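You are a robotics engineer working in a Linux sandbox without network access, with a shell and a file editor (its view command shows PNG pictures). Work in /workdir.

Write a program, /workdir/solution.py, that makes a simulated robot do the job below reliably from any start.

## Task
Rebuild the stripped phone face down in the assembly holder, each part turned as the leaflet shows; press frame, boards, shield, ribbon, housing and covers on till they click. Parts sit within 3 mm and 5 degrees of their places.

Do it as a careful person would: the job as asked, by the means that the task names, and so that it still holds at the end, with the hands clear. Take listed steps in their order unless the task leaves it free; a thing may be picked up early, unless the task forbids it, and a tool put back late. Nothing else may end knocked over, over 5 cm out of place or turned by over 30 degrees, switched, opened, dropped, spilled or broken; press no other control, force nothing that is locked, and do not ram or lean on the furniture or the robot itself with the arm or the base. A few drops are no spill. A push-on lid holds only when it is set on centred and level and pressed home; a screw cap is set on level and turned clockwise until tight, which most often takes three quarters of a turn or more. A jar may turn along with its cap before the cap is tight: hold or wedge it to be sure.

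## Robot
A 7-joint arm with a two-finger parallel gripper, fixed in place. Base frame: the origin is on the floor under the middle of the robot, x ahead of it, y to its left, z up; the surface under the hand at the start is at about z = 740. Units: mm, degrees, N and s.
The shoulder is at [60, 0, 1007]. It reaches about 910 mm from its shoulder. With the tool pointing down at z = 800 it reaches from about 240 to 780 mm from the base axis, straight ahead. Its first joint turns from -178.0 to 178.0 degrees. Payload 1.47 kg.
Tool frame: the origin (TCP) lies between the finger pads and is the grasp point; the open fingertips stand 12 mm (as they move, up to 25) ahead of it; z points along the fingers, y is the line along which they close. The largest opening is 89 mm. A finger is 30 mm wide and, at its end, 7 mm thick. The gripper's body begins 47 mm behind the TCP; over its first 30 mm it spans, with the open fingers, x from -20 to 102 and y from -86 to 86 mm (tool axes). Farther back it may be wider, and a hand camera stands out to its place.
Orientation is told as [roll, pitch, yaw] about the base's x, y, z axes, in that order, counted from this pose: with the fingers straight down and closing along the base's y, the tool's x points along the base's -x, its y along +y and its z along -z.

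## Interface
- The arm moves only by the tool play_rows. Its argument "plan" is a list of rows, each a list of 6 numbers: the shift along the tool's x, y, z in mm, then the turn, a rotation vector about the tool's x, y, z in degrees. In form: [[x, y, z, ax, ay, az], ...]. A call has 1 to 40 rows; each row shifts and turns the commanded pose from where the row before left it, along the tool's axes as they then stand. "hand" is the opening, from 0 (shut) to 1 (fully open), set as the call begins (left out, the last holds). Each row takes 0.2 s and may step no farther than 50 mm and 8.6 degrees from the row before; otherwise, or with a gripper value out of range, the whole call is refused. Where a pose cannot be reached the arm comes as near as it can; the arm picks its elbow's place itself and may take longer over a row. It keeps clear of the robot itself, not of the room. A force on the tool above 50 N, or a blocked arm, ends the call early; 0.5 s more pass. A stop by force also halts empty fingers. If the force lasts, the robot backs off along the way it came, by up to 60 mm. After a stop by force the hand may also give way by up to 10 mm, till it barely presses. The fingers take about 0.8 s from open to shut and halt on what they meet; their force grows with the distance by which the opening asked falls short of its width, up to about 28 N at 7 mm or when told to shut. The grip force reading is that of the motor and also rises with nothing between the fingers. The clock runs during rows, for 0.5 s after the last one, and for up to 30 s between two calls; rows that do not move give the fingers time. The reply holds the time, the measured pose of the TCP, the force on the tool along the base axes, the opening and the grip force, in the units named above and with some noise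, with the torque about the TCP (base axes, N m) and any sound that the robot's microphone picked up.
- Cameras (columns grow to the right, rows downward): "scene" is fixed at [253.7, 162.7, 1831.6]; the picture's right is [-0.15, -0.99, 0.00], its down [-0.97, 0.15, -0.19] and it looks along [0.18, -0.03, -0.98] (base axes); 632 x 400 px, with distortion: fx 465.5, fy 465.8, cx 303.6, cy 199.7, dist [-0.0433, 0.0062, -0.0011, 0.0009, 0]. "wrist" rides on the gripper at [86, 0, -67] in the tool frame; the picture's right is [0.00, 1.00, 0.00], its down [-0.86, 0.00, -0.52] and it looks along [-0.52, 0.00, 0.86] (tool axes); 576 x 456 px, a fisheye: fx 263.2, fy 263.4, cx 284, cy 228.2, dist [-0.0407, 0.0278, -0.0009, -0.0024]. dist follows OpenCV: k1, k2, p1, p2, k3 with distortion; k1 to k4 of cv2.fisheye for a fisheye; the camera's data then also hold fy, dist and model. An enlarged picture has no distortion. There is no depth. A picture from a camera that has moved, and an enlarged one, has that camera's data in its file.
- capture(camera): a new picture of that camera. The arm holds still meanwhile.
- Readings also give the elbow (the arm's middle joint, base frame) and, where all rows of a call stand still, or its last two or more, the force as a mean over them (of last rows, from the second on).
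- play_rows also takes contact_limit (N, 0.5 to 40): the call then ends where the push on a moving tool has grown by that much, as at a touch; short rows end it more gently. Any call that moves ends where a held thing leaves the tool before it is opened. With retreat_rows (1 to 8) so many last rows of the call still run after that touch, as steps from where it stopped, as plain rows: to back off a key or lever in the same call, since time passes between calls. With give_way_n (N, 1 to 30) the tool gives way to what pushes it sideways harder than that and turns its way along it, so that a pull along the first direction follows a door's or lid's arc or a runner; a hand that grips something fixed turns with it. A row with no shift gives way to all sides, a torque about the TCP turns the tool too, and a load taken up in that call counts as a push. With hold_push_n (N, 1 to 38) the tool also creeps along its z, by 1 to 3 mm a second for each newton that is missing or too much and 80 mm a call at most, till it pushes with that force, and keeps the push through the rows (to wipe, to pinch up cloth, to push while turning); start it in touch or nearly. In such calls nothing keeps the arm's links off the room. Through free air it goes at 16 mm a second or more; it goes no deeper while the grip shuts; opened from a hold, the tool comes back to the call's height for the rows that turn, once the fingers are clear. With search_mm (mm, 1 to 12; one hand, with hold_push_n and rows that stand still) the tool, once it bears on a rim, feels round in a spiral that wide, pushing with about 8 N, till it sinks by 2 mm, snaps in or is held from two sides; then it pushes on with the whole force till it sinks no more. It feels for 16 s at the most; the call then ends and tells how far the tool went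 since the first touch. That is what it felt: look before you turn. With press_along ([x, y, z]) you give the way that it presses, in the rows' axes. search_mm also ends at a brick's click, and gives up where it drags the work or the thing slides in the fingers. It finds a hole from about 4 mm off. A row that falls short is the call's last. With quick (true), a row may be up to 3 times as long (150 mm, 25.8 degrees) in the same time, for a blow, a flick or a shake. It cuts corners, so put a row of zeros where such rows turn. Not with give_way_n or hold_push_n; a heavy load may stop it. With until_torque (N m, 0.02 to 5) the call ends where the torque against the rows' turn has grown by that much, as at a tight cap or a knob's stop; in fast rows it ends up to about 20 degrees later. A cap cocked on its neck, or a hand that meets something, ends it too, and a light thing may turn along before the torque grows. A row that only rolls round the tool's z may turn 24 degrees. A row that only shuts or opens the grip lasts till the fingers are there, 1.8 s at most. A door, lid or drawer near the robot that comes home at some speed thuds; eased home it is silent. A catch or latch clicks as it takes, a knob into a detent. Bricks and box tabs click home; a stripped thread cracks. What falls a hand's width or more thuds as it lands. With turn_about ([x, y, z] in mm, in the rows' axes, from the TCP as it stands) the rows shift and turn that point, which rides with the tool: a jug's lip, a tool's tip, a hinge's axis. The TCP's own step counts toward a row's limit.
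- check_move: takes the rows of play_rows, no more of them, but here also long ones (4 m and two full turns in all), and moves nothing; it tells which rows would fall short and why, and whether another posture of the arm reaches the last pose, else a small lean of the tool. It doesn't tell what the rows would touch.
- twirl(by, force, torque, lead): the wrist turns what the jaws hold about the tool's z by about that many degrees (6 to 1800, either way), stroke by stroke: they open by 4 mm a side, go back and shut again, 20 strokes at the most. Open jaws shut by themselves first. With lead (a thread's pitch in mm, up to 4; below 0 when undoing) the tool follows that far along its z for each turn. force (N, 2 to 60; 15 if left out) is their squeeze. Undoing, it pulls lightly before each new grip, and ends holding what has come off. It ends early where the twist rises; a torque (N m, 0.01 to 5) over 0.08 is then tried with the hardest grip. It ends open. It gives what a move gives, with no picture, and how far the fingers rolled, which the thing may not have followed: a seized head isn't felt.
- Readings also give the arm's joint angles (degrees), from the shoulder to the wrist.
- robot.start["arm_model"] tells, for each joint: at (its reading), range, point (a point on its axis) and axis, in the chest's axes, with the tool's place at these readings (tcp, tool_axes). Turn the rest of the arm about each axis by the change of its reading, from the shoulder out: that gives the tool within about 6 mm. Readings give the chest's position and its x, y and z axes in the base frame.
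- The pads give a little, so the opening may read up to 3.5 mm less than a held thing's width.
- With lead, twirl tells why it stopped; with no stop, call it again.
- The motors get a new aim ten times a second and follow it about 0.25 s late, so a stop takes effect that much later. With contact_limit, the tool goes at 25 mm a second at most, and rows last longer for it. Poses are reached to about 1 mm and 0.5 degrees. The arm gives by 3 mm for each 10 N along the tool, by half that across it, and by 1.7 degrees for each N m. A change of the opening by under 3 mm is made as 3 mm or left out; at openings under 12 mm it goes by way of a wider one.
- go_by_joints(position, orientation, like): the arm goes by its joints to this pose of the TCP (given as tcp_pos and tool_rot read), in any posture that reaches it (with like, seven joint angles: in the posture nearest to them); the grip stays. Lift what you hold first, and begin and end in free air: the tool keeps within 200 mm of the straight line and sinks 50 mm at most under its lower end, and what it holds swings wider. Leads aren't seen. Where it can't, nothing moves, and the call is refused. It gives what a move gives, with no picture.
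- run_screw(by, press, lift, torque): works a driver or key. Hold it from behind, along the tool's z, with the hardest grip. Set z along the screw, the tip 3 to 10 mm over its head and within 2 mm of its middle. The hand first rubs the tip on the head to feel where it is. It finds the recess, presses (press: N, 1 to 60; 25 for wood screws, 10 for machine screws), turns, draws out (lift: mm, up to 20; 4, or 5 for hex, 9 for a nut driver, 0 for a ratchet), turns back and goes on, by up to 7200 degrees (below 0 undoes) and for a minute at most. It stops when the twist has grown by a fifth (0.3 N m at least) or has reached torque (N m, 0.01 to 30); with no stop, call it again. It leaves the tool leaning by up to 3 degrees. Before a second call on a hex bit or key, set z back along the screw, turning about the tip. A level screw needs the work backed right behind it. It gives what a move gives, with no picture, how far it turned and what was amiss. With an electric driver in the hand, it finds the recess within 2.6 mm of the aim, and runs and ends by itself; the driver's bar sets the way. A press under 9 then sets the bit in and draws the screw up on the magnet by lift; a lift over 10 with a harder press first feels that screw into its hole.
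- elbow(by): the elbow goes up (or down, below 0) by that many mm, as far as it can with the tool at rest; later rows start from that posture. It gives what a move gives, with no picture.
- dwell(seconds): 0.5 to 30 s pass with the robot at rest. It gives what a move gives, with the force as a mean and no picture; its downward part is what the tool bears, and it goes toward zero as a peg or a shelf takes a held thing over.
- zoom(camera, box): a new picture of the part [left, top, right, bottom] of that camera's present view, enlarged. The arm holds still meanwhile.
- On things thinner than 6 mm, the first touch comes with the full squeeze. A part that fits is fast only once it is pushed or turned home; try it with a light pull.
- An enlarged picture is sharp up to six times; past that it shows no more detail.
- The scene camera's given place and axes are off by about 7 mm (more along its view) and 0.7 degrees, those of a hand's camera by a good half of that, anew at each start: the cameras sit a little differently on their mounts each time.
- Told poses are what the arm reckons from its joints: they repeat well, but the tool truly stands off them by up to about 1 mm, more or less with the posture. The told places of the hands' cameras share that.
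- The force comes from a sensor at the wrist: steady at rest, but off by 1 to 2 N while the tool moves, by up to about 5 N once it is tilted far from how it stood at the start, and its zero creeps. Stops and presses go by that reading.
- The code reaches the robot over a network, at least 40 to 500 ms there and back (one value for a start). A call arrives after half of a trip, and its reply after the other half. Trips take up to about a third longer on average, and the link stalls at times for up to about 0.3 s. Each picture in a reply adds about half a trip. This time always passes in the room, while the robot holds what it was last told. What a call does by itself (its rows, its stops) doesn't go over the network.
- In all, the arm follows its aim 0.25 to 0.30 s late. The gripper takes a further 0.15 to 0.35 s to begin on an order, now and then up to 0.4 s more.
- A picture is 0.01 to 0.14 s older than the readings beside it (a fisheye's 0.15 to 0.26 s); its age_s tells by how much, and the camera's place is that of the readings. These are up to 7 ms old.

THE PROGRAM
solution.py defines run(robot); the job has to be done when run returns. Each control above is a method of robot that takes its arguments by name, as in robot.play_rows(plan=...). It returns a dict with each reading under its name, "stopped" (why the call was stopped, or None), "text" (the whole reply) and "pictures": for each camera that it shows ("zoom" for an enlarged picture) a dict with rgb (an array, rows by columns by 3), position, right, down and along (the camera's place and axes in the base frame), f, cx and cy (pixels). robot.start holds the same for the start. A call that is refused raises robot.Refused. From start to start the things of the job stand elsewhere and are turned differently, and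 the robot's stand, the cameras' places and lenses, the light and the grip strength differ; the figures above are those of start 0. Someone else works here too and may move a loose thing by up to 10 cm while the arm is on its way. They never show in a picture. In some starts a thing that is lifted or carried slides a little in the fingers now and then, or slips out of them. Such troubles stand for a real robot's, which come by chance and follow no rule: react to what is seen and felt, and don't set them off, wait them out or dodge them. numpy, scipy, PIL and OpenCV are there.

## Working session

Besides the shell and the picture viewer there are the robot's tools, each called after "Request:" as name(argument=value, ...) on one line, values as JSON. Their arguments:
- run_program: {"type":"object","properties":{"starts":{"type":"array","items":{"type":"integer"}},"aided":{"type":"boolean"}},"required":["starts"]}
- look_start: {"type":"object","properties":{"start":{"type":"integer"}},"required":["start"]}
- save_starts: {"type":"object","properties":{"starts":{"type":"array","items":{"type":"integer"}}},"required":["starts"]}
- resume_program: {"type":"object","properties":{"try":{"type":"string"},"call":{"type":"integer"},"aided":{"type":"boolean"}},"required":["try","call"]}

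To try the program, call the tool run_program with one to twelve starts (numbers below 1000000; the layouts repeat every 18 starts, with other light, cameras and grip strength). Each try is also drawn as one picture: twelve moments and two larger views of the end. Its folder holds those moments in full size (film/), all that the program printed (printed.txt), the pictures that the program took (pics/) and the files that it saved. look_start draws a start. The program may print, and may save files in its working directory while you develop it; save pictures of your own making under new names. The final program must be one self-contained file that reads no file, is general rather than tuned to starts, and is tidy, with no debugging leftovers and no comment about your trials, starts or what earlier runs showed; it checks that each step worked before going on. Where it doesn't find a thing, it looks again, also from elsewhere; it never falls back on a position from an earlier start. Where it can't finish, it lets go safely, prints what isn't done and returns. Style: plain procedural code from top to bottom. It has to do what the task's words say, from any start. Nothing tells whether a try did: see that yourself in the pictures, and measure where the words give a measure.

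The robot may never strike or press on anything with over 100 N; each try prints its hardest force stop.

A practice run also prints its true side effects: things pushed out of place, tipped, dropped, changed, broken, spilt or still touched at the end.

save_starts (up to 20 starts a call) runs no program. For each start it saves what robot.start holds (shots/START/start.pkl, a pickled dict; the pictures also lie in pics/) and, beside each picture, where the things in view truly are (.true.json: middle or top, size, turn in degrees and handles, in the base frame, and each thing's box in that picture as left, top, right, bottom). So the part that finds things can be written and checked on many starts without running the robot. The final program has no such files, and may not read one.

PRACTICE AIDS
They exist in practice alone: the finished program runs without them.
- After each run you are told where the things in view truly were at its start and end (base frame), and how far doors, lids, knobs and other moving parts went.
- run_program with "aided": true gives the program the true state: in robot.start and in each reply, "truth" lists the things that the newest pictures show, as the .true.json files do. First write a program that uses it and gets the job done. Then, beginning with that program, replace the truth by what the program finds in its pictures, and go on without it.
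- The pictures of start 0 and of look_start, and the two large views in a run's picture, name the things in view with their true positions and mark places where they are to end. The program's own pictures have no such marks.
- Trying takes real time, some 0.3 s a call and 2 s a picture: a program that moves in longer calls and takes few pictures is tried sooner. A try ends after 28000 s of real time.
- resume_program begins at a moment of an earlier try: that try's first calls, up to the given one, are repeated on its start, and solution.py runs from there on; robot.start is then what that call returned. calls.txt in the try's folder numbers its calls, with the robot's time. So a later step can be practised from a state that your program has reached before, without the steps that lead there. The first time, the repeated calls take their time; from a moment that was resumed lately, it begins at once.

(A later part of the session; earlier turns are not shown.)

```bash
cd /workdir; ls; ls runs | tail -5; wc -l src/*.py; cat work/mk.sh; cat work/t_first.py; cat work/t_log.py
```

```text
pics
runs
shots
solution.py
src
start0
work
038_start5
038_start6
038_start9
039_start1
040_start1
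   29 src/a_head.py
   84 src/a_math.py
  102 src/b_parts.py
  144 src/c_geo.py
  265 src/d_vision.py
  208 src/e_survey.py
  735 src/f_handle.py
   10 src/g_run.py
 1577 total
#!/bin/bash
# usage: mk.sh [tail]   builds work/core.py, and solution.py = core + tail
cd /workdir; cat src/*.py > work/core.py
if [ -n "$1" ]; then cat work/core.py "$@" > solution.py; fi
def run(robot):
    job = _L['job'] = begin(Spy(robot))
    try:
        survey(job); snapshot(job, 'survey')
        clear_strays(job); snapshot(job, 'strays')
        for stage in STAGES:
            install(job, stage); snapshot(job, stage.part.name)
    except Exception:
        LOG('FAIL', traceback.format_exc()[-400:].replace('\n', ' '))


import pickle, os, traceback, copy
np.set_printoptions(precision=2, suppress=True, linewidth=200)
_L = dict(job=None, n=0, calls=0, lines=[])
def _fmt(a):
    if isinstance(a, np.ndarray) and a.shape == (4, 4):
        r = np.degrees(turn_of(inverse(level(a)) @ a))
        return '(%.2f %.2f %.2f | %.2f | %.1f %.1f)' % (*a[:3, 3], yaw_of(a), r[0], r[1])
    if isinstance(a, (float, np.floating)): return '%.2f' % a
    return str(a)
def LOG(*a, views=None, frame=None, thing=None):
    job = _L['job']; tag = ''
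    if views is not None:
        _L['n'] += 1; tag = ' #%d' % _L['n']
        pickle.dump(dict(views=[vars(v) for v in views], frame=frame, thing=thing.name, mount=job.mount, what=a[0]), open('v%03d.pkl' % _L['n'], 'wb'))
    with open('log.txt', 'a') as f: f.write('%4d %5.0f ' % (_L['calls'], job.reply['t']) + ' '.join(_fmt(x) for x in a) + tag + '\n')
class Spy:
    def __init__(s, r): s.r = r; s.start = r.start; s.Refused = r.Refused
    def __getattr__(s, n):
        def f(**k):
            out = getattr(s.r, n)(**k); _L['calls'] += 1
            if out.get('truth'): _L['truth'] = list({t['name']: t for t in (_L.get('truth') or []) + out['truth']}.values())
            if 'tcp_pos' in out:
                job = _L['job']
                with open('moves.pkl', 'ab') as fh: pickle.dump((_L['calls'], n, k, getattr(job, 'aim', None), {a: b for a, b in out.items() if a not in ('pictures', 'truth')}), fh)
                extra = [l for l in out['text'].split('\n') if ':' not in l or l.split(':')[0] not in ('t', 'tcp_pos', 'tool_rot', 'ft_force', 'wrist_torque', 'opening', 'finger_force', 'joint angles', 'elbow', 'chest position', 'chest axes', "joints allow a turn about the tool's z of")]
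                extra = [l for l in extra if l and 'changed by as much as was asked' not in l and 'mean' not in l and 'stops so far' not in l and 'heard: snap' != l]
                if extra: LOG('TEXT', extra)
            return out
        return f
def snapshot(job, name):
    d = {k: v for k, v in vars(job).items() if k not in ('robot', 'log', 'reply')}
    d['placed'] = [s.part.name for s in d['placed']]
    if name != 'survey': d['sectors'] = {b: [] for b in d['sectors']}
    pickle.dump(d, open('job_%s.pkl' % name.replace(' ', '_'), 'wb'))
    LOG('SNAP', name)
_NAMES = {'screen': 'copper backed screen', 'frame': 'pocketed middle frame', 'large board': 'large teal circuit board', 'small board': 'small teal port board', 'gold camera': 'gold camera module', 'large camera': 'large camera module', 'ear speaker': 'red ear speaker', 'selfie camera': 'blue selfie camera', 'vibration motor': 'round vibration motor', 'loudspeaker': 'black loudspeaker', 'headphone jack': 'yellow headphone jack', 'battery': 'white pouch battery', 'shield': 'silver shield can', 'ribbon': 'orange ribbon link', 'housing': 'black inner housing', 'back plate': 'steel blue back plate', 'lens cover': 'twin lens cover'}
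def TRUTH(job, stage):
    for t in _L.get('truth') or []:
        if t['name'] == _NAMES[stage.part.name]:
            return 'TRUE tilt %s z %s yaw %.1f at %s' % (t['tilt'], t['foot_top_z'], wrap(t['yaw'] - yaw_of(job.phone), stage.part.period), apply(inverse(job.holder), t['centre'])[:2].round())
    return ''
```

```bash
cd /workdir; cat src/a_head.py src/a_math.py src/b_parts.py src/g_run.py
```

```text
"""Rebuilds the stripped phone in the assembly holder, part by part, as the leaflet shows.

Poses are 4 x 4 matrices in the base frame (mm, degrees). A part's frame lies in the middle of its
top face, with y toward the phone's top end. The hand's frame lies at the TCP, with x along the
line on which the fingers close, y toward the wrist camera and z up.
"""
from types import SimpleNamespace

import cv2
import numpy as np
from scipy.spatial.transform import Rotation

TABLE = 740.0
SHOULDER = np.array([60.0, 0.0])
TOOL_DOWN = np.diag([-1.0, 1.0, -1.0])
HAND_TO_TOOL = np.array([[0, 1, 0, 0], [1, 0, 0, 0], [0, 0, -1, 0], [0, 0, 0, 1.0]])
FULL_OPENING = 89.0
# How far the fingertips stand ahead of the TCP at each opening.
LEAD = np.array([(0, 24.6), (5.6, 25.0), (11.9, 25.4), (19.9, 25.55), (30.4, 25.1), (45.5, 23.8),
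                 (60.9, 21.5), (72.8, 18.5), (89.2, 12.6)])
KNUCKLE_HEIGHT = 8.5
PAD_HEIGHT = 8.0
REST_HEIGHT = 5.4
PEDESTAL_HEIGHT = 13.0
GROUND_REACH = 130


class Trouble(Exception):
    """A step can't be finished."""


# ---------------------------------------------------------------- geometry

def altered(thing, **changes):
    return SimpleNamespace(**{**vars(thing), **changes})


def pose(x=0.0, y=0.0, z=0.0, yaw=0.0, pitch=0.0, roll=0.0):
    out = np.eye(4)
    out[:3, :3] = Rotation.from_euler("xyz", [pitch, roll, yaw], degrees=True).as_matrix()
    out[:3, 3] = x, y, z
    return out


def nudge(six):
    """The pose of a small shift (mm) and turn (rotation vector, radians)."""
    out = np.eye(4)
    out[:3, :3] = Rotation.from_rotvec(six[3:]).as_matrix()
    out[:3, 3] = six[:3]
    return out


def turn_of(frame):
    return Rotation.from_matrix(frame[:3, :3]).as_rotvec()


def inverse(frame):
    return np.linalg.inv(frame)


def apply(frame, points):
    return np.asarray(points, float) @ frame[:3, :3].T + frame[:3, 3]


def wrap(angle, period=360.0):
    return (angle + period / 2) % period - period / 2


def yaw_of(frame):
    return np.degrees(np.arctan2(frame[1, 0], frame[0, 0]))


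def tilt_of(frame):
    return np.degrees(np.arccos(min(1.0, frame[2, 2])))


def level(frame):
    return pose(*frame[:3, 3], yaw_of(frame))


def at_height(frame, z):
    out = frame.copy()
    out[2, 3] = z
    return out


def raised(frame, by):
    return at_height(frame, frame[2, 3] + by)


def apart(a, b):
    """The level distance between two poses."""
    return float(np.linalg.norm(a[:2, 3] - b[:2, 3]))


def corners(xs, ys, zs):
    return np.array([(x, y, z) for x in xs for y in ys for z in zs], float)


def polar(frame):
    """Bearing and distance from the shoulder, and the hand's twist from camera outward."""
    dx, dy = frame[:2, 3] - SHOULDER
    bearing = np.degrees(np.arctan2(dy, dx))
    return bearing, np.hypot(dx, dy), wrap(yaw_of(frame) + 90 - bearing)


def from_polar(bearing, radius, twist, z):
    x, y = SHOULDER + radius * np.array([np.cos(np.radians(bearing)), np.sin(np.radians(bearing))])
    return pose(x, y, z, bearing + twist - 90)


def lead(opening):
    return float(np.interp(opening, LEAD[:, 0], LEAD[:, 1]))


# ---------------------------------------------------------------- the parts

BLACK, DARK, GREY, SILVER = (28, 29, 31), (58, 60, 64), (102, 106, 112), (200, 203, 204)
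GOLD, ORANGE, TEAL, BLUE = (210, 170, 85), (225, 130, 45), (50, 150, 178), (38, 58, 140)


def box(colour, x, y, width, length, radius=0.0, z=0.0, wall=0.0):
    """A rounded outline at height z, with a wall down from it outside (> 0) or inside (< 0)."""
    return SimpleNamespace(colour=colour, middle=np.array([x, y], float), radius=radius, z=z, wall=wall,
                           half=np.array([width, length]) / 2)


def disc(colour, x, y, diameter, z=0.0):
    return box(colour, x, y, diameter, diameter, diameter / 2, z)


def lens(y, ring, glass, pupil):
    return [disc(GREY, 0, y, ring, 0.1), disc(BLACK, 0, y, glass, 0.15), disc(BLUE, 0, y, pupil, 0.2)]


def part(name, colour, size, radius, period, marks, studs=()):
    """A part's looks from above, which repeat each time it turns by period degrees, and its pins."""
    body = box(colour, 0, 0, size[0], size[1], radius, 0.0, size[2])
    return SimpleNamespace(name=name, size=np.array(size, float), outlines=[body] + marks, period=period,
                           studs=list(studs))


HOLDER = part("assembly holder", DARK, (110, 184, 10), 6, 360, [
    box((230, 190, 40), 0, 85.4, 92, 9, 0, 0.1), box((90, 108, 126), 0, 0, 52, 130, 4, PAD_HEIGHT)], [
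    box(DARK, 65.5, 0, 22, 23), box(DARK, -65.5, 0, 22, 23)] + [
    disc(GREY, x * side, y * end, 8, 22.5) for x, y in ((36.3, 27), (14, 74.3)) for side in (-1, 1) for end in (-1, 1)])
SCREEN = part("screen", DARK, (66, 142, 1.6), 8, 360, [
    box(GOLD, 0, -3, 60, 126, 3, 0.2), box(DARK, 0, -56, 30, 24, 1, 0.2), box(GOLD, 0, -56, 14, 6, 0, 0.3),
    disc(BLUE, -2, 64, 6, 0.2)])
POCKETS = [(-22, 59, 14.8, 14.8), (-22, 41, 11.8, 11.8), (-2, 62, 8.8, 8.8), (18, 62, 16.8, 8.8),
           (-20.5, -61.5, 17.8, 11.8), (-6, -60.5, 7.8, 14.8)]
FRAME = part("frame", DARK, (66, 142, 4.3), 8, 360, [
    box(SILVER, 0, 0, 63, 139, 6.5, 0, -1), box(SILVER, 0, -9, 56.8, 66.8, 0.5, -1, -2),
    box(SILVER, 9, 40.5, 42.7, 27.7, 1.2, -1), box(SILVER, 15, -57.5, 30.7, 21.7, 1.2, -1),
    disc(DARK, -24, -49.2, 9.75, -1)] + [box(DARK, *pocket, 0.5, -1) for pocket in POCKETS], [
    disc(GOLD, x, y, 3, 1.3) for x, y in ((-8, 50), (26, 50), (4, -51), (26, -64))])
LARGE_BOARD = part("large board", TEAL, (42, 27, 1.2), 1, 360, [
    disc(GOLD, -17, 9.5, 4.6), disc(GOLD, 17, 9.5, 4.6), box(DARK, -4, -2, 14, 11, 0, 1.0, 1.0),
    box(DARK, 11.5, 2, 7, 6, 0, 0.75), box(SILVER, 13, -9.5, 9, 4, 0, 0.55)])
SMALL_BOARD = part("small board", TEAL, (30, 21, 1.2), 1, 360, [
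    disc(GOLD, -11, 6.5, 4.6), disc(GOLD, 11, -6.5, 4.6), box(SILVER, 7, 7.5, 9, 4, 0, 0.55),
    box(SILVER, -4.4, -7, 8.4, 6.8, 0, 2.7)])
GOLD_CAMERA = part("gold camera", GOLD, (11, 11, 5.6), 0.5, 90, lens(0, 7.7, 5.8, 2.6))
LARGE_CAMERA = part("large camera", DARK, (14, 14, 5.8), 0.5, 90, lens(0, 11.2, 8.56, 3.75))
EAR_SPEAKER = part("ear speaker", (170, 50, 47), (16, 8, 4.6), 0.5, 180, [box(DARK, 0, 0, 11, 3, 1.5, 0.2)])
SELFIE_CAMERA = part("selfie camera", BLUE, (8, 8, 5), 0.5, 90, [box(GOLD, 0, 0, 4.5, 4.5, 0, 0.2)])
JACK = part("headphone jack", (205, 175, 40), (7, 14, 5.3), 0.5, 180, [
    box((130, 95, 30), x, y, 1.65, 1.65, 0, 0.1) for x in (-2.42, 2.42) for y in (-4, 0, 4)])
LOUDSPEAKER = part("loudspeaker", DARK, (17, 11, 5), 0.5, 180, [
    box(SILVER, 0, 0, 13.1, 7.6, 2.2, 0.2), box(DARK, 0, 0, 9, 4, 1.7, 0.2)])
MOTOR = part("vibration motor", SILVER, (9, 9, 4.4), 4.5, 1, [disc((60, 165, 90), 0, 0, 6, 0.2)])
BATTERY = part("battery", SILVER, (56, 66, 4.9), 1.5, 360, [
    box(DARK, 0, 28, 55, 9, 1, 0.1), box(ORANGE, -16, 29.2, 12, 6.5, 0, 0.2)])
SHIELD = part("shield", SILVER, (19, 16, 2.9), 1, 180, [
    disc(DARK, x, y, 0.85) for x in (-6, 0, 6) for y in (-4.5, 4.5)])
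RIBBON = part("ribbon", SILVER, (10, 87, 1.2), 1.2, 180, [box(ORANGE, 0, 0, 10, 75)])
HOUSING = part("housing", DARK, (66, 142, 1.2), 8, 360, [
    box(None, -22, 50, 15, 33, 2.5), box(None, 0, -9.5, 60, 70, 2.5), box(DARK, 12, 48, 26.8, 22.8, 2, 0.1),
    box(DARK, 12, 48, 20.3, 16.3, 1, 0.1), box(GREY, 0, -58, 40, 9, 2, 0.1)])
BACK_PLATE = part("back plate", (97, 131, 162), (66, 142, 1), 8, 360, [box(None, -22, 50, 15, 33, 2.4, 0, -1)])
LENS_COVER = part("lens cover", BLACK, (19, 37, 2.2), 4, 180, lens(9, 11.24, 8.56, 3.75) + lens(-9, 11.24, 8.56, 3.75))


def area(thing):
    return thing.size[0] * thing.size[1]


def stage(thing, on, x, y, top, press=()):
    """A part's place: by what it is aligned, and where its top lies over the holder's pad.

    press lists the spots at which it is pushed home. The fingertips reach depth below its top.
    """
    return SimpleNamespace(part=thing, on=on, seat=pose(x, y, top), press=press, depth=8.0 if on is HOLDER else 6.5)


DECK = 5.2
STAGES = [
    stage(SCREEN, HOLDER, 0, 0, 1.6),
    stage(FRAME, HOLDER, 0, 0, DECK + 1, [(0, 0)]),
    stage(LARGE_BOARD, FRAME, 9, 40.5, DECK + 1.2, [(-2, 0)]),
    stage(SMALL_BOARD, FRAME, 15, -57.5, DECK + 1.2, [(-4.4, 3.5)]),
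    stage(GOLD_CAMERA, FRAME, -22, 41, DECK + 3.8),
    stage(LARGE_CAMERA, FRAME, -22, 59, DECK + 3.8),
    stage(EAR_SPEAKER, FRAME, 18, 62, DECK + 2.9),
    stage(SELFIE_CAMERA, FRAME, -2, 62, DECK + 3.4),
    stage(MOTOR, FRAME, -24, -49.2, DECK + 2.9),
    stage(LOUDSPEAKER, FRAME, -20.5, -61.5, DECK + 3.2),
    stage(JACK, FRAME, -6, -60.5, DECK + 3.4),
    stage(BATTERY, FRAME, 0, -9, DECK + 2.9),
    stage(SHIELD, FRAME, 5, 38.5, DECK + 4.1, [(0, 0)]),
    stage(RIBBON, FRAME, 22, -9.5, DECK + 3.8, [(1.5, 0), (1.5, 36), (1.5, -36)]),
    stage(HOUSING, HOLDER, 0, 0, DECK + 6.1, [(0, 42), (0, -50)]),
    stage(BACK_PLATE, HOLDER, 0, 0, DECK + 7.4, [(0, 0)]),
    stage(LENS_COVER, BACK_PLATE, -22, 50, DECK + 9.7, [(0, 0), (22, -100), (36, 0)]),
]


# ---------------------------------------------------------------- the job

def begin(robot):
    job = SimpleNamespace(robot=robot, fisheye=robot.start["pictures"]["wrist"], mount=np.eye(4), sectors={},
                          guesses={}, scores={}, pedestals=[], failed_grips=[], drags=[], grip=None, placed=[], clips=0, leaflet=None, midline=0.0, bias=np.zeros(3), log=LOG)
    note(job, robot.start)
    job.nominal = inverse(job.hand) @ camera_of(job.fisheye)
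    return job
```

```bash
cd /workdir; cat src/c_geo.py src/d_vision.py
```

```text
# ---------------------------------------------------------------- the arm

def listen(job, reply):
    """Counts the clips that hold: each snaps as it takes, and pops where it is levered open again."""
    sounds = reply.get("heard") or ""
    job.clips += sounds.count("snap") - sounds.count("pop")
    return reply


def note(job, reply):
    """Keeps the readings of a reply."""
    tool = np.eye(4)
    tool[:3, :3] = pose(0, 0, 0, *np.array(reply["tool_rot"])[[2, 0, 1]])[:3, :3] @ TOOL_DOWN
    tool[:3, 3] = reply["tcp_pos"] + job.bias
    job.hand = tool @ HAND_TO_TOOL
    job.opening = reply["opening"]
    job.reply = reply
    return listen(job, reply)


def path(start, end, step, turn):
    """Poses from start to end, round the shoulder and never through the wrist's end stop."""
    def numbers(frame):
        return np.r_[polar(frame), frame[2, 3], turn_of(inverse(level(frame)) @ frame)]

    a, b = numbers(start), numbers(end)
    d = b - a
    length = np.linalg.norm([np.radians(d[0]) * max(a[1], b[1]), d[1], d[3]])
    angle = abs(d[0] + d[2]) + np.degrees(np.linalg.norm(d[4:]))
    count = int(np.ceil(max(length / step, angle / turn, 1e-3)))
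    pace = np.ones(count) if count < 3 else np.r_[0.3, 0.7, np.ones(count - 1), 0.7, 0.3]
    stages = [a + d * share for share in np.cumsum(pace) / pace.sum()]
    return [from_polar(*s[:4]) @ nudge(np.r_[0, 0, 0, s[4:]]) for s in stages]


def rows_for(start, poses):
    """The rows that lead through the poses, in the tenths that the arm takes, and where each ends."""
    rows, ends = [], [start]
    for target in poses:
        step = HAND_TO_TOOL @ inverse(ends[-1]) @ target @ HAND_TO_TOOL
        shift, turn = step[:3, 3].round(1), np.degrees(turn_of(step)).round(1)
        rows.append(np.r_[shift, turn].tolist())
        ends.append(ends[-1] @ HAND_TO_TOOL @ nudge(np.r_[shift, np.radians(turn)]) @ HAND_TO_TOOL)
    return rows, ends


def stopping_point(job, ends):
    """Where along the rows the commanded pose was left by a stop."""
    points = [a @ nudge(share * np.r_[(inverse(a) @ b)[:3, 3], turn_of(inverse(a) @ b)])
              for a, b in zip(ends, ends[1:]) for share in np.linspace(0, 1, 11)]
    nearest = min(points, key=lambda point: np.linalg.norm(point[:3] - job.hand[:3]))
    return nearest if "row's line" in job.reply["stopped"] else job.hand.copy()


def move(job, *targets, step=45.0, turn=8.0, rest=1, opening=None, **options):
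    """Takes the hand through the targets. Returns False where it was stopped or fell short."""
    poses, last = [], job.aim
    for target in targets:
        poses += ([last] if poses else []) + path(last, target, step, turn)
        last = target
    poses += [last] * rest
    if opening is not None:
        options["hand"] = float(np.clip(opening / FULL_OPENING, 0, 1))
    for first in range(0, len(poses), 40):
        rows, ends = rows_for(job.aim, poses[first:first + 40])
        if note(job, job.robot.play_rows(plan=rows, **options))["stopped"]:
            job.aim = stopping_point(job, ends)
            return False
        job.aim = ends[-1]
    if np.linalg.norm(job.hand[:3, 3] - job.aim[:3, 3]) > 15:
        job.aim = job.hand.copy()
        return False
    return True


def touch(job, target, force=2.0, step=1.5):
    """Creeps toward the target till the hand meets something. Returns the height there, or None."""
    move(job, target, step=step, rest=0, contact_limit=force)
    return job.hand[2, 3] if job.reply["stopped"] else None


def take_posture(job, bearing):
    """Goes by the joints to the posture with the elbow up and the wrist midway in its range."""
    tool = from_polar(bearing, 340, 0, TABLE + 330) @ HAND_TO_TOOL
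    angles = Rotation.from_matrix(tool[:3, :3] @ TOOL_DOWN).as_euler("xyz", degrees=True)
    note(job, job.robot.go_by_joints(position=(tool[:3, 3] - job.bias).tolist(), orientation=angles.tolist(),
                                     like=[float(bearing), -28, 0, 122, 0, 86, 0]))
    job.aim = job.hand.copy()


# ---------------------------------------------------------------- pictures

def camera_of(picture):
    out = np.eye(4)
    axes = np.stack([picture["right"], picture["down"], picture["along"]], 1)
    out[:3, :3] = Rotation.from_matrix(axes).as_matrix()
    out[:3, 3] = picture["position"]
    return out


def camera_pose(job, view):
    return view.told @ job.mount


def project(job, view, points):
    local = apply(inverse(camera_pose(job, view)), points)
    return view.centre + view.f * local[..., :2] / np.maximum(local[..., 2:], 1.0)


def look(job, points):
    """An enlarged wrist picture that holds these points, or None where they are out of view."""
    fisheye = job.fisheye
    local = apply(inverse(job.hand @ job.nominal @ job.mount), points)
    off_axis = np.maximum(np.linalg.norm(local[:, :2], axis=1), 1e-6)
    angle = np.arctan2(off_axis, local[:, 2])
    bent = angle * np.polyval(np.r_[fisheye["dist"][::-1], 1], angle ** 2)
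    pixels = [fisheye["cx"], fisheye["cy"]] + fisheye["f"] * local[:, :2] * (bent / off_axis)[:, None]
    limit = np.array(fisheye["rgb"].shape[1::-1]) - 1
    low, high = np.clip(pixels.min(0), 0, limit), np.clip(pixels.max(0), 0, limit)
    if (high - low).min() < 4:
        return None
    half = np.maximum((high - low) / 2, [48, 36])
    middle = np.clip((high + low) / 2, half, limit - half)
    window = [int(round(v)) for v in np.r_[middle - half, middle + half]]
    picture = listen(job, job.robot.zoom(camera="wrist", box=window))["pictures"]["zoom"]
    view = SimpleNamespace(rgb=picture["rgb"], told=camera_of(picture), f=picture["f"],
                           centre=np.array([picture["cx"], picture["cy"]]), reading=job.hand.copy(),
                           opening=job.opening)
    view.hand = view.told @ inverse(job.nominal)
    blot_hand(job, view)
    return view


def match_readings(job, views):
    """Finds the camera's told place on the hand, and the offset of the hand's readings from it."""
    slopes = np.vstack([np.c_[view.reading[:3, :2], np.eye(3)] for view in views])
    gaps = np.concatenate([view.hand[:3, 3] - view.reading[:3, 3] for view in views])
    shift, bias = np.split(np.linalg.lstsq(slopes, gaps, rcond=None)[0], [2])
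    job.nominal[:2, 3] += shift
    job.bias += bias
    job.aim[:3, 3] += bias
    job.hand[:3, 3] += bias


def blot(job, view, frame, xs, ys, zs):
    """Marks what a block hides in the picture."""
    pixels = np.clip(project(job, view, apply(frame, corners(xs, ys, zs))), -2e4, 2e4)
    cv2.fillConvexPoly(view.free, cv2.convexHull(pixels.astype(np.int32)), 0)


def blot_hand(job, view):
    view.free = np.ones(view.rgb.shape[:2], np.uint8)
    half, hand = view.opening / 2, view.hand @ pose(job.midline, 0, -lead(view.opening))
    for side in (-1, 1):
        blot(job, view, hand, side * np.array([half - 0.6, half + 8.5]), (-16, 14), (0, 42))
        blot(job, view, hand, side * np.array([half + 5, half + 16]), (-12, 12), (16, 42))
    view.free[max(0, int(view.centre[1] + view.f * np.tan(np.radians(26)))):] = 0


# ---------------------------------------------------------------- finding a part roughly

def trace(outline, step):
    """Points along a rounded outline, and the outward normals there."""
    radius, inner = outline.radius, outline.half - outline.radius
    points, normals = [], []
    for quarter in range(4):
        normal = np.array([np.cos(quarter * np.pi / 2), np.sin(quarter * np.pi / 2)]).round()
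        along = np.array([-normal[1], normal[0]])
        half = max(abs(along) @ inner - 0.2, 0)
        count = int(np.ceil(2 * half / step))
        for share in (np.arange(count) + 0.5) / max(count, 1):
            points.append(normal * (abs(normal) @ inner + radius) + along * half * (2 * share - 1))
            normals.append(normal)
        count = int(np.ceil(np.pi / 2 * radius / step)) if radius > 0.7 or not inner.any() else 0
        for angle in (quarter + (np.arange(count) + 0.5) / max(count, 1)) * np.pi / 2:
            normals.append(np.array([np.cos(angle), np.sin(angle)]))
            points.append(inner * (normal + along) + radius * normals[-1])
    return np.array(points) + outline.middle, np.array(normals)


def edge_model(outlines, step):
    """Rows of point, normal, the side from which it shows (0 for any) and the outline's number."""
    rows = []
    for number, outline in enumerate(outlines):
        points, normals = trace(outline, step)
        feet = [(outline.z - abs(outline.wall), np.sign(outline.wall))] if outline.wall else []
        for z, side in [(outline.z, 0)] + feet:
            fill = np.ones((len(points), 1))
            rows.append(np.hstack([points, z * fill, normals, 0 * fill, side * fill, number * fill]))
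    return np.vstack(rows)


def depth_inside(outline, points):
    """How far the points lie inside an outline (below 0 outside it)."""
    beyond = np.abs(points[..., :2] - outline.middle) - outline.half + outline.radius
    return outline.radius - np.linalg.norm(np.maximum(beyond, 0), axis=-1) - np.minimum(beyond.max(-1), 0)


def colour_model(thing, blur):
    """Points spread over a part's top, and the colours that they should show."""
    across = [np.linspace(-half + blur, half - blur, 23) for half in thing.size[:2] / 2]
    points = corners(*across, [0])
    colours, solid = np.zeros((len(points), 3)), depth_inside(thing.outlines[0], points) > 0.9 * blur
    for outline in thing.outlines:
        depth = depth_inside(outline, points)
        if outline.colour is None:
            solid &= depth < -blur
        else:
            cover = np.clip(0.5 + depth / blur / 2, 0, 1)[:, None]
            colours = colours * (1 - cover) + cover * outline.colour
            points[depth > 0, 2] = outline.z
    return points[solid], colours[solid]


def likeness(seen, wanted):
    """How alike two lists of colours are (1 at the most), whatever the exposure."""
    def features(colours):
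        red, green, blue = (colours / (colours.mean() + 25)).T
        shade = (red + green + blue) / 3
        return np.r_[shade - shade.mean(), red - green, blue - green]

    a, b, noise = features(seen.astype(float)), features(wanted), len(seen) * 0.13 ** 2
    return (a @ b + noise) / np.sqrt((a @ a + noise) * (b @ b + noise))


def facing(model, eye):
    """Which of the model's points show from an eye, given in the model's frame."""
    toward = eye - model[:, :3]
    slope = (toward * model[:, 3:6]).sum(1) / toward[:, 2]
    return (model[:, 6] == 0) | (slope * model[:, 6] > 0.3)


def plan_view(job, views, plane, half, scale, sharp=False):
    """The plane seen from above: its colours, and a field of the directions of its edges."""
    size = (2 * np.ceil(np.array(half) * scale)).astype(int) + 1
    to_plane = np.array([[1, 0, -(size[0] // 2)], [0, 1, -(size[1] // 2)], [0, 0, scale]])
    colours = np.zeros((size[1], size[0], 3), np.uint8)
    field = np.zeros((size[1], size[0], 2), np.float32)
    best = np.zeros((size[1], size[0]), np.float32)
    for view in views:
        local = inverse(camera_pose(job, view)) @ plane
        pinhole = np.array([[view.f, 0, view.centre[0]], [0, view.f, view.centre[1]], [0, 0, 1]])
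        warp = pinhole @ local[:3, [0, 1, 3]] @ to_plane
        flags = cv2.INTER_LINEAR | cv2.WARP_INVERSE_MAP
        blur = max(0.3, 0.4 * view.f / max(local[2, 3], 50) / scale)
        rgb = cv2.warpPerspective(cv2.GaussianBlur(view.rgb, (0, 0), blur), warp, tuple(size), flags=flags,
                                  borderMode=cv2.BORDER_REPLICATE)
        inside = cv2.distanceTransform(np.pad(view.free, 1), cv2.DIST_L1, 3)[1:-1, 1:-1]
        inside = cv2.warpPerspective(inside, warp, tuple(size), flags=flags)
        shade = cv2.GaussianBlur(np.log(rgb.astype(np.float32) + 40), (0, 0), 0.7)
        gx, gy = cv2.Sobel(shade, -1, 1, 0, scale=0.125), cv2.Sobel(shade, -1, 0, 1, scale=0.125)
        xx, yy, xy = (gx * gx).sum(2), (gy * gy).sum(2), (gx * gy).sum(2)
        strongest = (cv2.dilate(xx + yy, np.ones((3, 3))) if sharp else xx + yy) + 0.03 ** 2
        better = inside > best
        field[better] = (np.dstack([xx - yy, 2 * xy]) / strongest[..., None])[better]
        colours[better], best[better] = rgb[better], inside[better]
    return colours, field, best > 0


def search(job, views, thing, plane, reach, swing, scale, count=1):
    """The best matches (score, pose) of a part within reach (mm) and swing (degrees) of a pose."""
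    radius = np.linalg.norm(thing.size[:2]) / 2
    margin = int(np.ceil((radius + 5) * scale))
    near, sharp = np.max(reach) < 60, np.max(reach) < 2
    colours, field, seen = plan_view(job, views, plane, np.ones(2) * reach + margin / scale, scale, sharp)
    eye = apply(inverse(plane), camera_pose(job, views[0])[:3, 3])

    def cells_of(points):
        flat = points[:, :2] + (points[:, :2] - eye[:2]) * points[:, 2:] / (eye[2] - points[:, 2:])
        return np.round(flat * scale).astype(int)

    model = edge_model([o for o in thing.outlines if o.half.min() * scale > 1.4 and (near or o.z < 4)], 0.7 / scale)
    swing = min(swing, thing.period / 2)
    steps = int(np.ceil(2 * swing / np.degrees((1.0 if sharp else 1.8) / (radius * scale))))
    best, best_yaw = np.float32(-1), 0.0
    for yaw in ((np.arange(steps) + 0.5) / steps * 2 - 1) * swing:
        turned = pose(yaw=yaw)
        shown = model[facing(model, apply(inverse(turned), eye)) & (near | (model[:, 6] == 0))]
        cells = np.clip(cells_of(apply(turned, shown[:, :3])) + margin, 0, 2 * margin)
        nx, ny, _ = apply(turned, shown[:, 3:6]).T
        number = shown[:, 7].astype(int)
        weights = np.bincount(number)[number] ** -0.3
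        template = np.zeros((2 * margin + 1, 2 * margin + 1, 2), np.float32)
        np.add.at(template, (cells[:, 1], cells[:, 0]),
                  np.c_[nx * nx - ny * ny, 2 * nx * ny] * (weights / weights.sum())[:, None])
        score = cv2.matchTemplate(field, template, cv2.TM_CCORR)
        best, best_yaw = np.maximum(best, score), np.where(score > best, yaw, best_yaw)
    peaks = np.argwhere(best >= cv2.dilate(best, np.ones((3 if near else margin // 6 * 2 + 3,) * 2)))
    spots, wanted = colour_model(thing, max(0.5, 1.1 / scale))
    found = []
    for row, column in peaks[np.argsort(-best[tuple(peaks.T)])[:300]]:
        x, y = (np.array([column, row]) - np.array(best.shape[::-1]) // 2) / scale
        local = pose(x, y, 0, best_yaw[row, column])
        limit = np.array(seen.shape[::-1]) - 1
        cells = tuple(np.clip(cells_of(apply(local, spots)) + limit // 2, 0, limit).T[::-1])
        shown = seen[cells]
        if shown.mean() > 0.15:
            score = best[row, column] / max(shown.mean(), 0.7) * likeness(colours[cells][shown], wanted[shown])
            found.append((score, plane @ local))
    return sorted(found, key=lambda match: -match[0])[:count]


def spot(job, view, thing, guess, reach, swing):
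    """The best match (score, pose) near a guess, to a fraction of a millimetre."""
    radius = np.linalg.norm(thing.size[:2]) / 2
    stages = [(1.8, max(1.0, 60 / radius), min(5.0, 240 / radius))]
    if reach > 2:
        stages.insert(0, (reach, swing, min(3.0, 70 / radius)))
    score = 0.0
    for reach, swing, scale in stages:
        matches = search(job, [view], thing, guess, reach, swing, scale)
        if not matches:
            return 0.0, guess
        score, guess = max(score, matches[0][0]), matches[0][1]
    return score, guess


# ---------------------------------------------------------------- measuring a part closely

def find_edges(job, view, model, frame, reach):
    """Looks across each edge of the model for the picture's edge, within reach (mm).

    Returns the model rows that should show, whether each was found, and for each the pixel where
    it lies, the direction across it, and the pixels to a millimetre in that direction.
    """
    model = model[facing(model, apply(inverse(frame), camera_pose(job, view)[:3, 3]))]
    pixels = project(job, view, apply(frame, model[:, :3]))
    cells = np.round(pixels).astype(int)
    inside = ((cells > 3) & (cells < np.array(view.free.shape[::-1]) - 4)).all(1)
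    inside[inside] = view.free[cells[inside, 1], cells[inside, 0]] > 0
    model, pixels = model[inside], pixels[inside]
    if not len(model):
        return model, np.zeros(0, bool), pixels, pixels, np.zeros(0)
    along = project(job, view, apply(frame, model[:, :3] + 0.1 * np.cross([0, 0, 1], model[:, 3:6]))) - pixels
    along /= np.linalg.norm(along, axis=1)[:, None]
    across = np.c_[along[:, 1], -along[:, 0]]
    outward = project(job, view, apply(frame, model[:, :3] + 0.1 * model[:, 3:6])) - pixels
    scale = np.abs((outward * across).sum(1)) / 0.1
    span = int(np.ceil(2 * reach * np.median(scale))) + 8
    offsets = np.arange(-span, span + 1) / 2
    spots = (pixels[:, None, None] + across[:, None, None] * offsets[:, None, None]
             + along[:, None, None] * np.array([-2.0, -1, 0, 1, 2])[:, None])
    spots = spots.reshape(len(model), -1, 2).astype(np.float32)
    profile = cv2.remap(view.rgb.astype(np.float32), spots[..., 0], spots[..., 1], cv2.INTER_LINEAR,
                        borderMode=cv2.BORDER_REPLICATE).reshape(len(model), -1, 5, 3).mean(2)
    rise = np.linalg.norm(profile[:, 6:] + profile[:, 5:-1] + profile[:, 4:-2]
                          - profile[:, 2:-4] - profile[:, 1:-5] - profile[:, :-6], axis=2) / 3
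    before, middle, after, offsets = rise[:, :-2], rise[:, 1:-1], rise[:, 2:], offsets[4:-4]
    width = np.maximum(reach * scale, 1.2)[:, None]
    least = np.clip(0.12 * profile.mean((1, 2)), 2.5, 8)[:, None]
    merit = (np.sqrt(middle) * (middle >= np.maximum(before, after)) * (middle > least)
             * np.exp(-(offsets / width) ** 2) * (np.abs(offsets) < 1.2 * width))
    pick = np.arange(len(model)), merit.argmax(1)
    curve = np.minimum(before[pick] - 2 * middle[pick] + after[pick], -1e-6)
    offset = offsets[pick[1]] + np.clip(0.25 * (before[pick] - after[pick]) / curve, -0.5, 0.5)
    return model, merit[pick] > 0, pixels + across * offset[:, None], across, scale


def misfit(job, view, frame, edges):
    """How far the found edges lie from the model (mm), and how that varies with part and camera."""
    model, found, pixels, across, scale = (item[edges[1]] for item in edges)
    to_camera = inverse(camera_pose(job, view)) @ frame
    local = apply(to_camera, model[:, :3])
    rays = local[:, :2] / local[:, 2:]
    error = ((pixels - view.centre - view.f * rays) * across).sum(1) / scale
    slope = np.c_[across, -(across * rays).sum(1)] * (view.f / local[:, 2] / scale)[:, None]
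    own = slope @ to_camera[:3, :3]
    return error, np.c_[own, np.cross(model[:, :3], own)], -np.c_[slope, np.cross(local, slope)]


def refine(job, views, outlines, guess, spread, reach=0.8):
    """Fits a pose to the pictures. spread tells how far off the guess may be, along and about its axes.

    Returns the pose and the share of the model's edges that the pictures bear out.
    """
    model = edge_model(outlines, np.clip(sum(o.half.sum() for o in outlines) / 150, 0.25, 1.2))
    prior = np.r_[spread[:3], np.radians(spread[3:])] ** -2.0
    frame, share = guess, 0.0
    for width in np.geomspace(reach, 0.3, 5):
        edges = [find_edges(job, view, model, frame, width) for view in views]
        for _ in range(4):
            fits = [misfit(job, view, frame, found) for view, found in zip(views, edges)]
            error, slopes = np.concatenate([fit[0] for fit in fits]), np.vstack([fit[1] for fit in fits])
            if len(error) < 12:
                return guess, 0.0
            weights = 1 / (1 + (error / (0.4 * width)) ** 2) * min(1, 60 / len(error)) / (0.2 * width) ** 2
            drift = inverse(guess) @ frame
            pull = prior * np.r_[drift[:3, 3], turn_of(drift)]
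            step = np.linalg.solve(slopes.T * weights @ slopes + np.diag(prior), slopes.T @ (weights * error) - pull)
            frame = frame @ nudge(step)
        share = (np.abs(error - slopes @ step) < 0.25).sum() / sum(len(found[0]) for found in edges)
    return frame, share


def measure(job, views, thing, guess):
    """Fits a part's pose, level unless a tilt suits the pictures clearly better. Returns it and its share."""
    radius = np.linalg.norm(thing.size[:2]) / 2
    tilts = [pose(yaw=way) @ pose(pitch=min(16, 400 / radius)) @ pose(yaw=-way) for way in range(0, 360, 45)]
    frame, share = refine(job, views, thing.outlines, level(guess), (3, 3, 3, 0.2, 0.2, 5))
    while share < 0.93:
        fits = [refine(job, views, thing.outlines, frame @ tilt, (5, 5, 8, 8, 8, 5), max(1.2, radius / 15))
                for tilt in [np.eye(4)] + tilts]
        tilted = refine(job, views, thing.outlines, max(fits, key=lambda fit: fit[1])[0], (3, 3, 3, 8, 8, 5))
        if tilted[1] < share + 0.05:
            break
        frame, share = tilted
    return frame, share
```

```bash
cd /workdir; cat src/e_survey.py
```

```text
# ---------------------------------------------------------------- the lie of the land

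def overview(job, bearing):
    """Looks at a sector of the table from high up."""
    untangle(job)
    move(job, at_height(level(job.aim), max(job.aim[2, 3], TABLE + 150)),
         from_polar(bearing, 480, 0, TABLE + 330) @ pose(pitch=13), rest=2, opening=FULL_OPENING)
    ground = from_polar(bearing, 0, 0, TABLE + 15)
    tiles = [((-240, 5), (500, 770)), ((-5, 240), (500, 770)), ((-170, 5), (230, 510)), ((-5, 170), (230, 510))]
    views = [look(job, apply(ground, corners(xs, ys, [0]))) for xs, ys in tiles]
    job.sectors[bearing] = [view for view in views if view]


def search_scale(thing):
    return np.clip(44 / np.linalg.norm(thing.size[:2]), 0.46, 1.6)


def table_margin(job, point):
    """How far a point lies inside the table's outline."""
    return cv2.pointPolygonTest(job.table, point[:2].tolist(), True)


def over_table(job, frame):
    return table_margin(job, frame[:2, 3]) > -10 and 200 < polar(frame)[1] < 800


def candidates(job, thing, z, count):
    """Where a part may lie, by the overviews, the likeliest first."""
    found = []
    for bearing, views in job.sectors.items():
        found += search(job, views, thing, from_polar(bearing, 510, 0, z), (250, 280), 180, search_scale(thing), count)
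    kept = []
    for score, frame in sorted(found, key=lambda match: -match[0]):
        if over_table(job, frame) and all(apart(frame, other) > 15 for _, other in kept):
            kept.append((score, frame))
    return kept[:count]


def find_holder(job):
    """Sweeps the table till the holder shows, and then covers the rests on both its sides."""
    best = (0.0, None)
    for bearing in (0, 32, 64, -32, 96, -64):
        overview(job, bearing)
        plane = from_polar(bearing, 510, 0, TABLE + 10)
        best = max([best] + search(job, job.sectors[bearing], HOLDER, plane, (250, 280), 180, 0.4),
                   key=lambda match: match[0])
        if best[0] > 0.5:
            break
    if best[0] < 0.3:
        raise Trouble("the assembly holder wasn't found")
    job.holder = best[1]
    for bearing in (32, 64, 96, 0, -32, -64):
        if bearing not in job.sectors and abs(bearing - polar(job.holder)[0]) < 60:
            overview(job, bearing)


def overviews(job):
    return [view for sector in job.sectors.values() for view in sector]


def table_map(job, views, plane, half, scale):
    """Where in a plane the pictures show the bare green table, and where they show anything."""
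    colours, _, seen = plan_view(job, views, plane, (half, half), scale)
    red, green, blue = np.moveaxis(colours.astype(float), 2, 0)
    return seen & (green > 1.2 * red) & (green > 0.98 * blue), seen


def find_table(job):
    """Finds the outline of the table's top round the holder."""
    half, scale = 560, 0.2
    plane = at_height(level(job.holder), TABLE)
    bare = cv2.morphologyEx(table_map(job, overviews(job), plane, half, scale)[0].astype(np.uint8), cv2.MORPH_OPEN, np.ones((5, 5)))
    points = np.pad(np.argwhere(bare)[:, ::-1] / scale - half, ((0, 0), (0, 1)))
    job.table = cv2.convexHull(apply(plane, points)[:, :2].astype(np.float32))


def find_leaflet(job):
    """Finds the foot of the leaflet, which leans back behind the holder, and blots out its drawings."""
    half, scale = 600, 0.25
    plane = at_height(level(job.holder), TABLE)
    bare, seen = table_map(job, overviews(job), plane, half, scale)
    paper = np.where(bare, -1, seen).astype(np.float32)
    y, x = np.mgrid[-45:46:4, -242:243:4]
    template = np.where((np.abs(x) < 210) & (y > 0), 1.0, -1.0 * (y < 12) * (y > -25)).astype(np.float32)
    middle, best = half * scale, (-np.inf, None)
    for yaw in np.arange(-50, 50.1, 1.5):
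        turned = cv2.warpAffine(paper, cv2.getRotationMatrix2D((middle, middle), yaw, 1), paper.shape[::-1])
        score = cv2.filter2D(turned, -1, template, borderType=cv2.BORDER_CONSTANT) / np.abs(template).sum()
        score[:int(middle + 95 * scale)] = -1
        _, top, _, (column, row) = cv2.minMaxLoc(score)
        if top > best[0]:
            best = top, pose(yaw=yaw) @ pose((column - middle) / scale, (row - middle) / scale)
    job.leaflet = plane @ best[1] @ pose(pitch=60) if best[0] > 0.5 else None
    return best[0]


def hide_leaflet(job, views):
    for view in views if job.leaflet is not None else ():
        blot(job, view, job.leaflet, (-215, 215), (8, 305), [0])


def clear_of_leaflet(job, hand, opening=FULL_OPENING):
    if job.leaflet is None:
        return True
    body = np.vstack([corners((-35, 35), (104,), (45, 110)), corners((-88, 88), (-25, 25), (45, 110)),
                      corners((-opening / 2 - 10, opening / 2 + 10), (-15, 15), [-25])])
    x, y, z = apply(inverse(job.leaflet) @ hand, body).T
    return not ((np.abs(x) < 235) & (y < 325) & (z < 12)).any()


def calibrate(job):
    """Finds how the wrist camera truly sits on the hand, from views of the holder all round."""
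    facing_out = yaw_of(job.holder) - polar(job.holder)[0] + 90
    views, frames = [], []
    for x, y, z, twist in ((0, -70, 170, 0), (45, -45, 125, 0), (20, -20, 140, -80), (-45, -45, 125, 0),
                           (-20, -20, 140, 80)):
        hand = level(job.holder) @ pose(x, y, z, twist - wrap(facing_out))
        if not clear_of_leaflet(job, hand):
            hand = raised(hand, 60)
        move(job, hand, rest=4)
        view = look(job, apply(job.holder, corners((-62, 62), (-100, 100), [0])))
        tries = [spot(job, view, HOLDER, raised(job.holder, dz), 20, 6) for dz in ((0,) if views else (-9, -3, 3, 9))]
        frame = max(tries, key=lambda match: match[0])[1]
        frame, _ = refine(job, [view], HOLDER.outlines, frame, (5, 5, 8, 1.5, 1.5, 3), 3.0)
        frame, share = refine(job, [view], HOLDER.outlines, frame, (5, 5, 8, 1.5, 1.5, 3))
        if share > 0.45:
            views.append(view)
            frames.append(frame)
            job.holder = frame
    if len(views) < 3:
        raise Trouble("the holder couldn't be measured")
    match_readings(job, views)
    job.log("bias", job.bias, job.nominal, [(v.told @ inverse(job.nominal))[:3, 3] - v.reading[:3, 3] - job.bias for v in views])
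    model = edge_model(HOLDER.outlines, 1.2)
    edges = [find_edges(job, view, model, frame, 0.4) for view, frame in zip(views, frames)]
    for width in (3, 3, 1, 1, 0.3, 0.3, 0.2, 0.2):
        fits = [misfit(job, view, job.holder, found) for view, found in zip(views, edges)]
        error, slopes = np.concatenate([f[0] for f in fits]), np.vstack([np.c_[f[1], f[2]] for f in fits])
        weights = 1 / (1 + (error / width) ** 2)
        error, weights = np.r_[error, TABLE + HOLDER.size[2] - job.holder[2, 3]], np.r_[weights, 100]
        slopes = np.vstack([slopes, np.eye(12)[2]])
        step = np.linalg.solve(slopes.T * weights @ slopes + 1e-2 * np.eye(12), slopes.T @ (weights * error))
        job.holder, job.mount = job.holder @ nudge(step[:6]), job.mount @ nudge(step[6:])
    job.log("calib", np.median(np.abs(error)), job.mount, job.holder, views=views, frame=job.holder, thing=HOLDER)


def feel_height(job):
    """Touches the holder's pad, and so ties the heights that the camera sees to the fingertips."""
    pad = raised(level(job.holder), PAD_HEIGHT)
    above = pad @ pose(z=lead(12))
    move(job, raised(above, 40), opening=12)
    move(job, raised(above, 8), rest=3)
    if touch(job, raised(above, -30)) is None:
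        raise Trouble("the holder's pad wasn't felt")
    offset = job.hand[2, 3] - lead(job.opening) - pad[2, 3]
    job.holder = raised(job.holder, offset)
    job.mount = inverse(job.nominal) @ pose(z=offset) @ job.nominal @ job.mount
    job.phone = raised(job.holder, PAD_HEIGHT)
    move(job, raised(above, 45))
    return offset


def covers(thing, frame, point, margin=0.0):
    """Whether a part that lies at this pose comes within margin of the point, seen from above."""
    return depth_inside(thing.outlines[0], apply(inverse(level(frame)), point)) > -margin


def list_guesses(job, thing, matches):
    """Notes where a part may lie. A match that may be a detail of a larger thing counts less."""
    larger = [(HOLDER, job.holder)] + [pair for pair in loose_parts(job, thing.name) if area(pair[0]) > area(thing)]
    matches = [(score * (0.6 if any(covers(*other, frame[:3, 3]) for other in larger) else 1.0), frame)
               for score, frame in matches if over_table(job, frame)]
    matches.sort(key=lambda match: -match[0])
    job.scores[thing.name] = matches[0][0] if matches else 0.0
    job.guesses[thing.name] = [frame for score, frame in matches[:4] if score > max(0.15, 0.35 * matches[0][0])]
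    job.log("guesses", thing.name, [(round(float(s), 2), *f[:2, 3].round().tolist(), round(yaw_of(f))) for s, f in matches[:4]])


def look_round(job, things, offset):
    """Looks for parts in new overviews, taken from bearings between the first ones."""
    job.sectors = {}
    bearings = np.arange(job.bearings[0] - 32, job.bearings[-1] + 1, 32) + offset
    for bearing in bearings[::1 if polar(job.aim)[0] < bearings.mean() else -1]:
        overview(job, bearing)
    hide_leaflet(job, overviews(job))
    for thing in things:
        list_guesses(job, thing, candidates(job, thing, TABLE + 9 + thing.size[2], 6))


def survey(job):
    """Finds the holder and the leaflet, and where each part seems to lie."""
    take_posture(job, 0)
    find_holder(job)
    find_leaflet(job)
    calibrate(job)
    job.log("felt", feel_height(job), job.mount, job.holder)
    job.log("leaflet", find_leaflet(job), job.leaflet)
    hide_leaflet(job, overviews(job))
    find_table(job)
    job.bearings = sorted(job.sectors)
    things = sorted((stage.part for stage in STAGES), key=area, reverse=True)
    for thing in things:
        list_guesses(job, thing, candidates(job, thing, TABLE + PEDESTAL_HEIGHT + thing.size[2], 6))
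    dazzled = [thing for thing in things if job.scores[thing.name] < 0.45]
    if dazzled:
        look_round(job, dazzled, 16)
```

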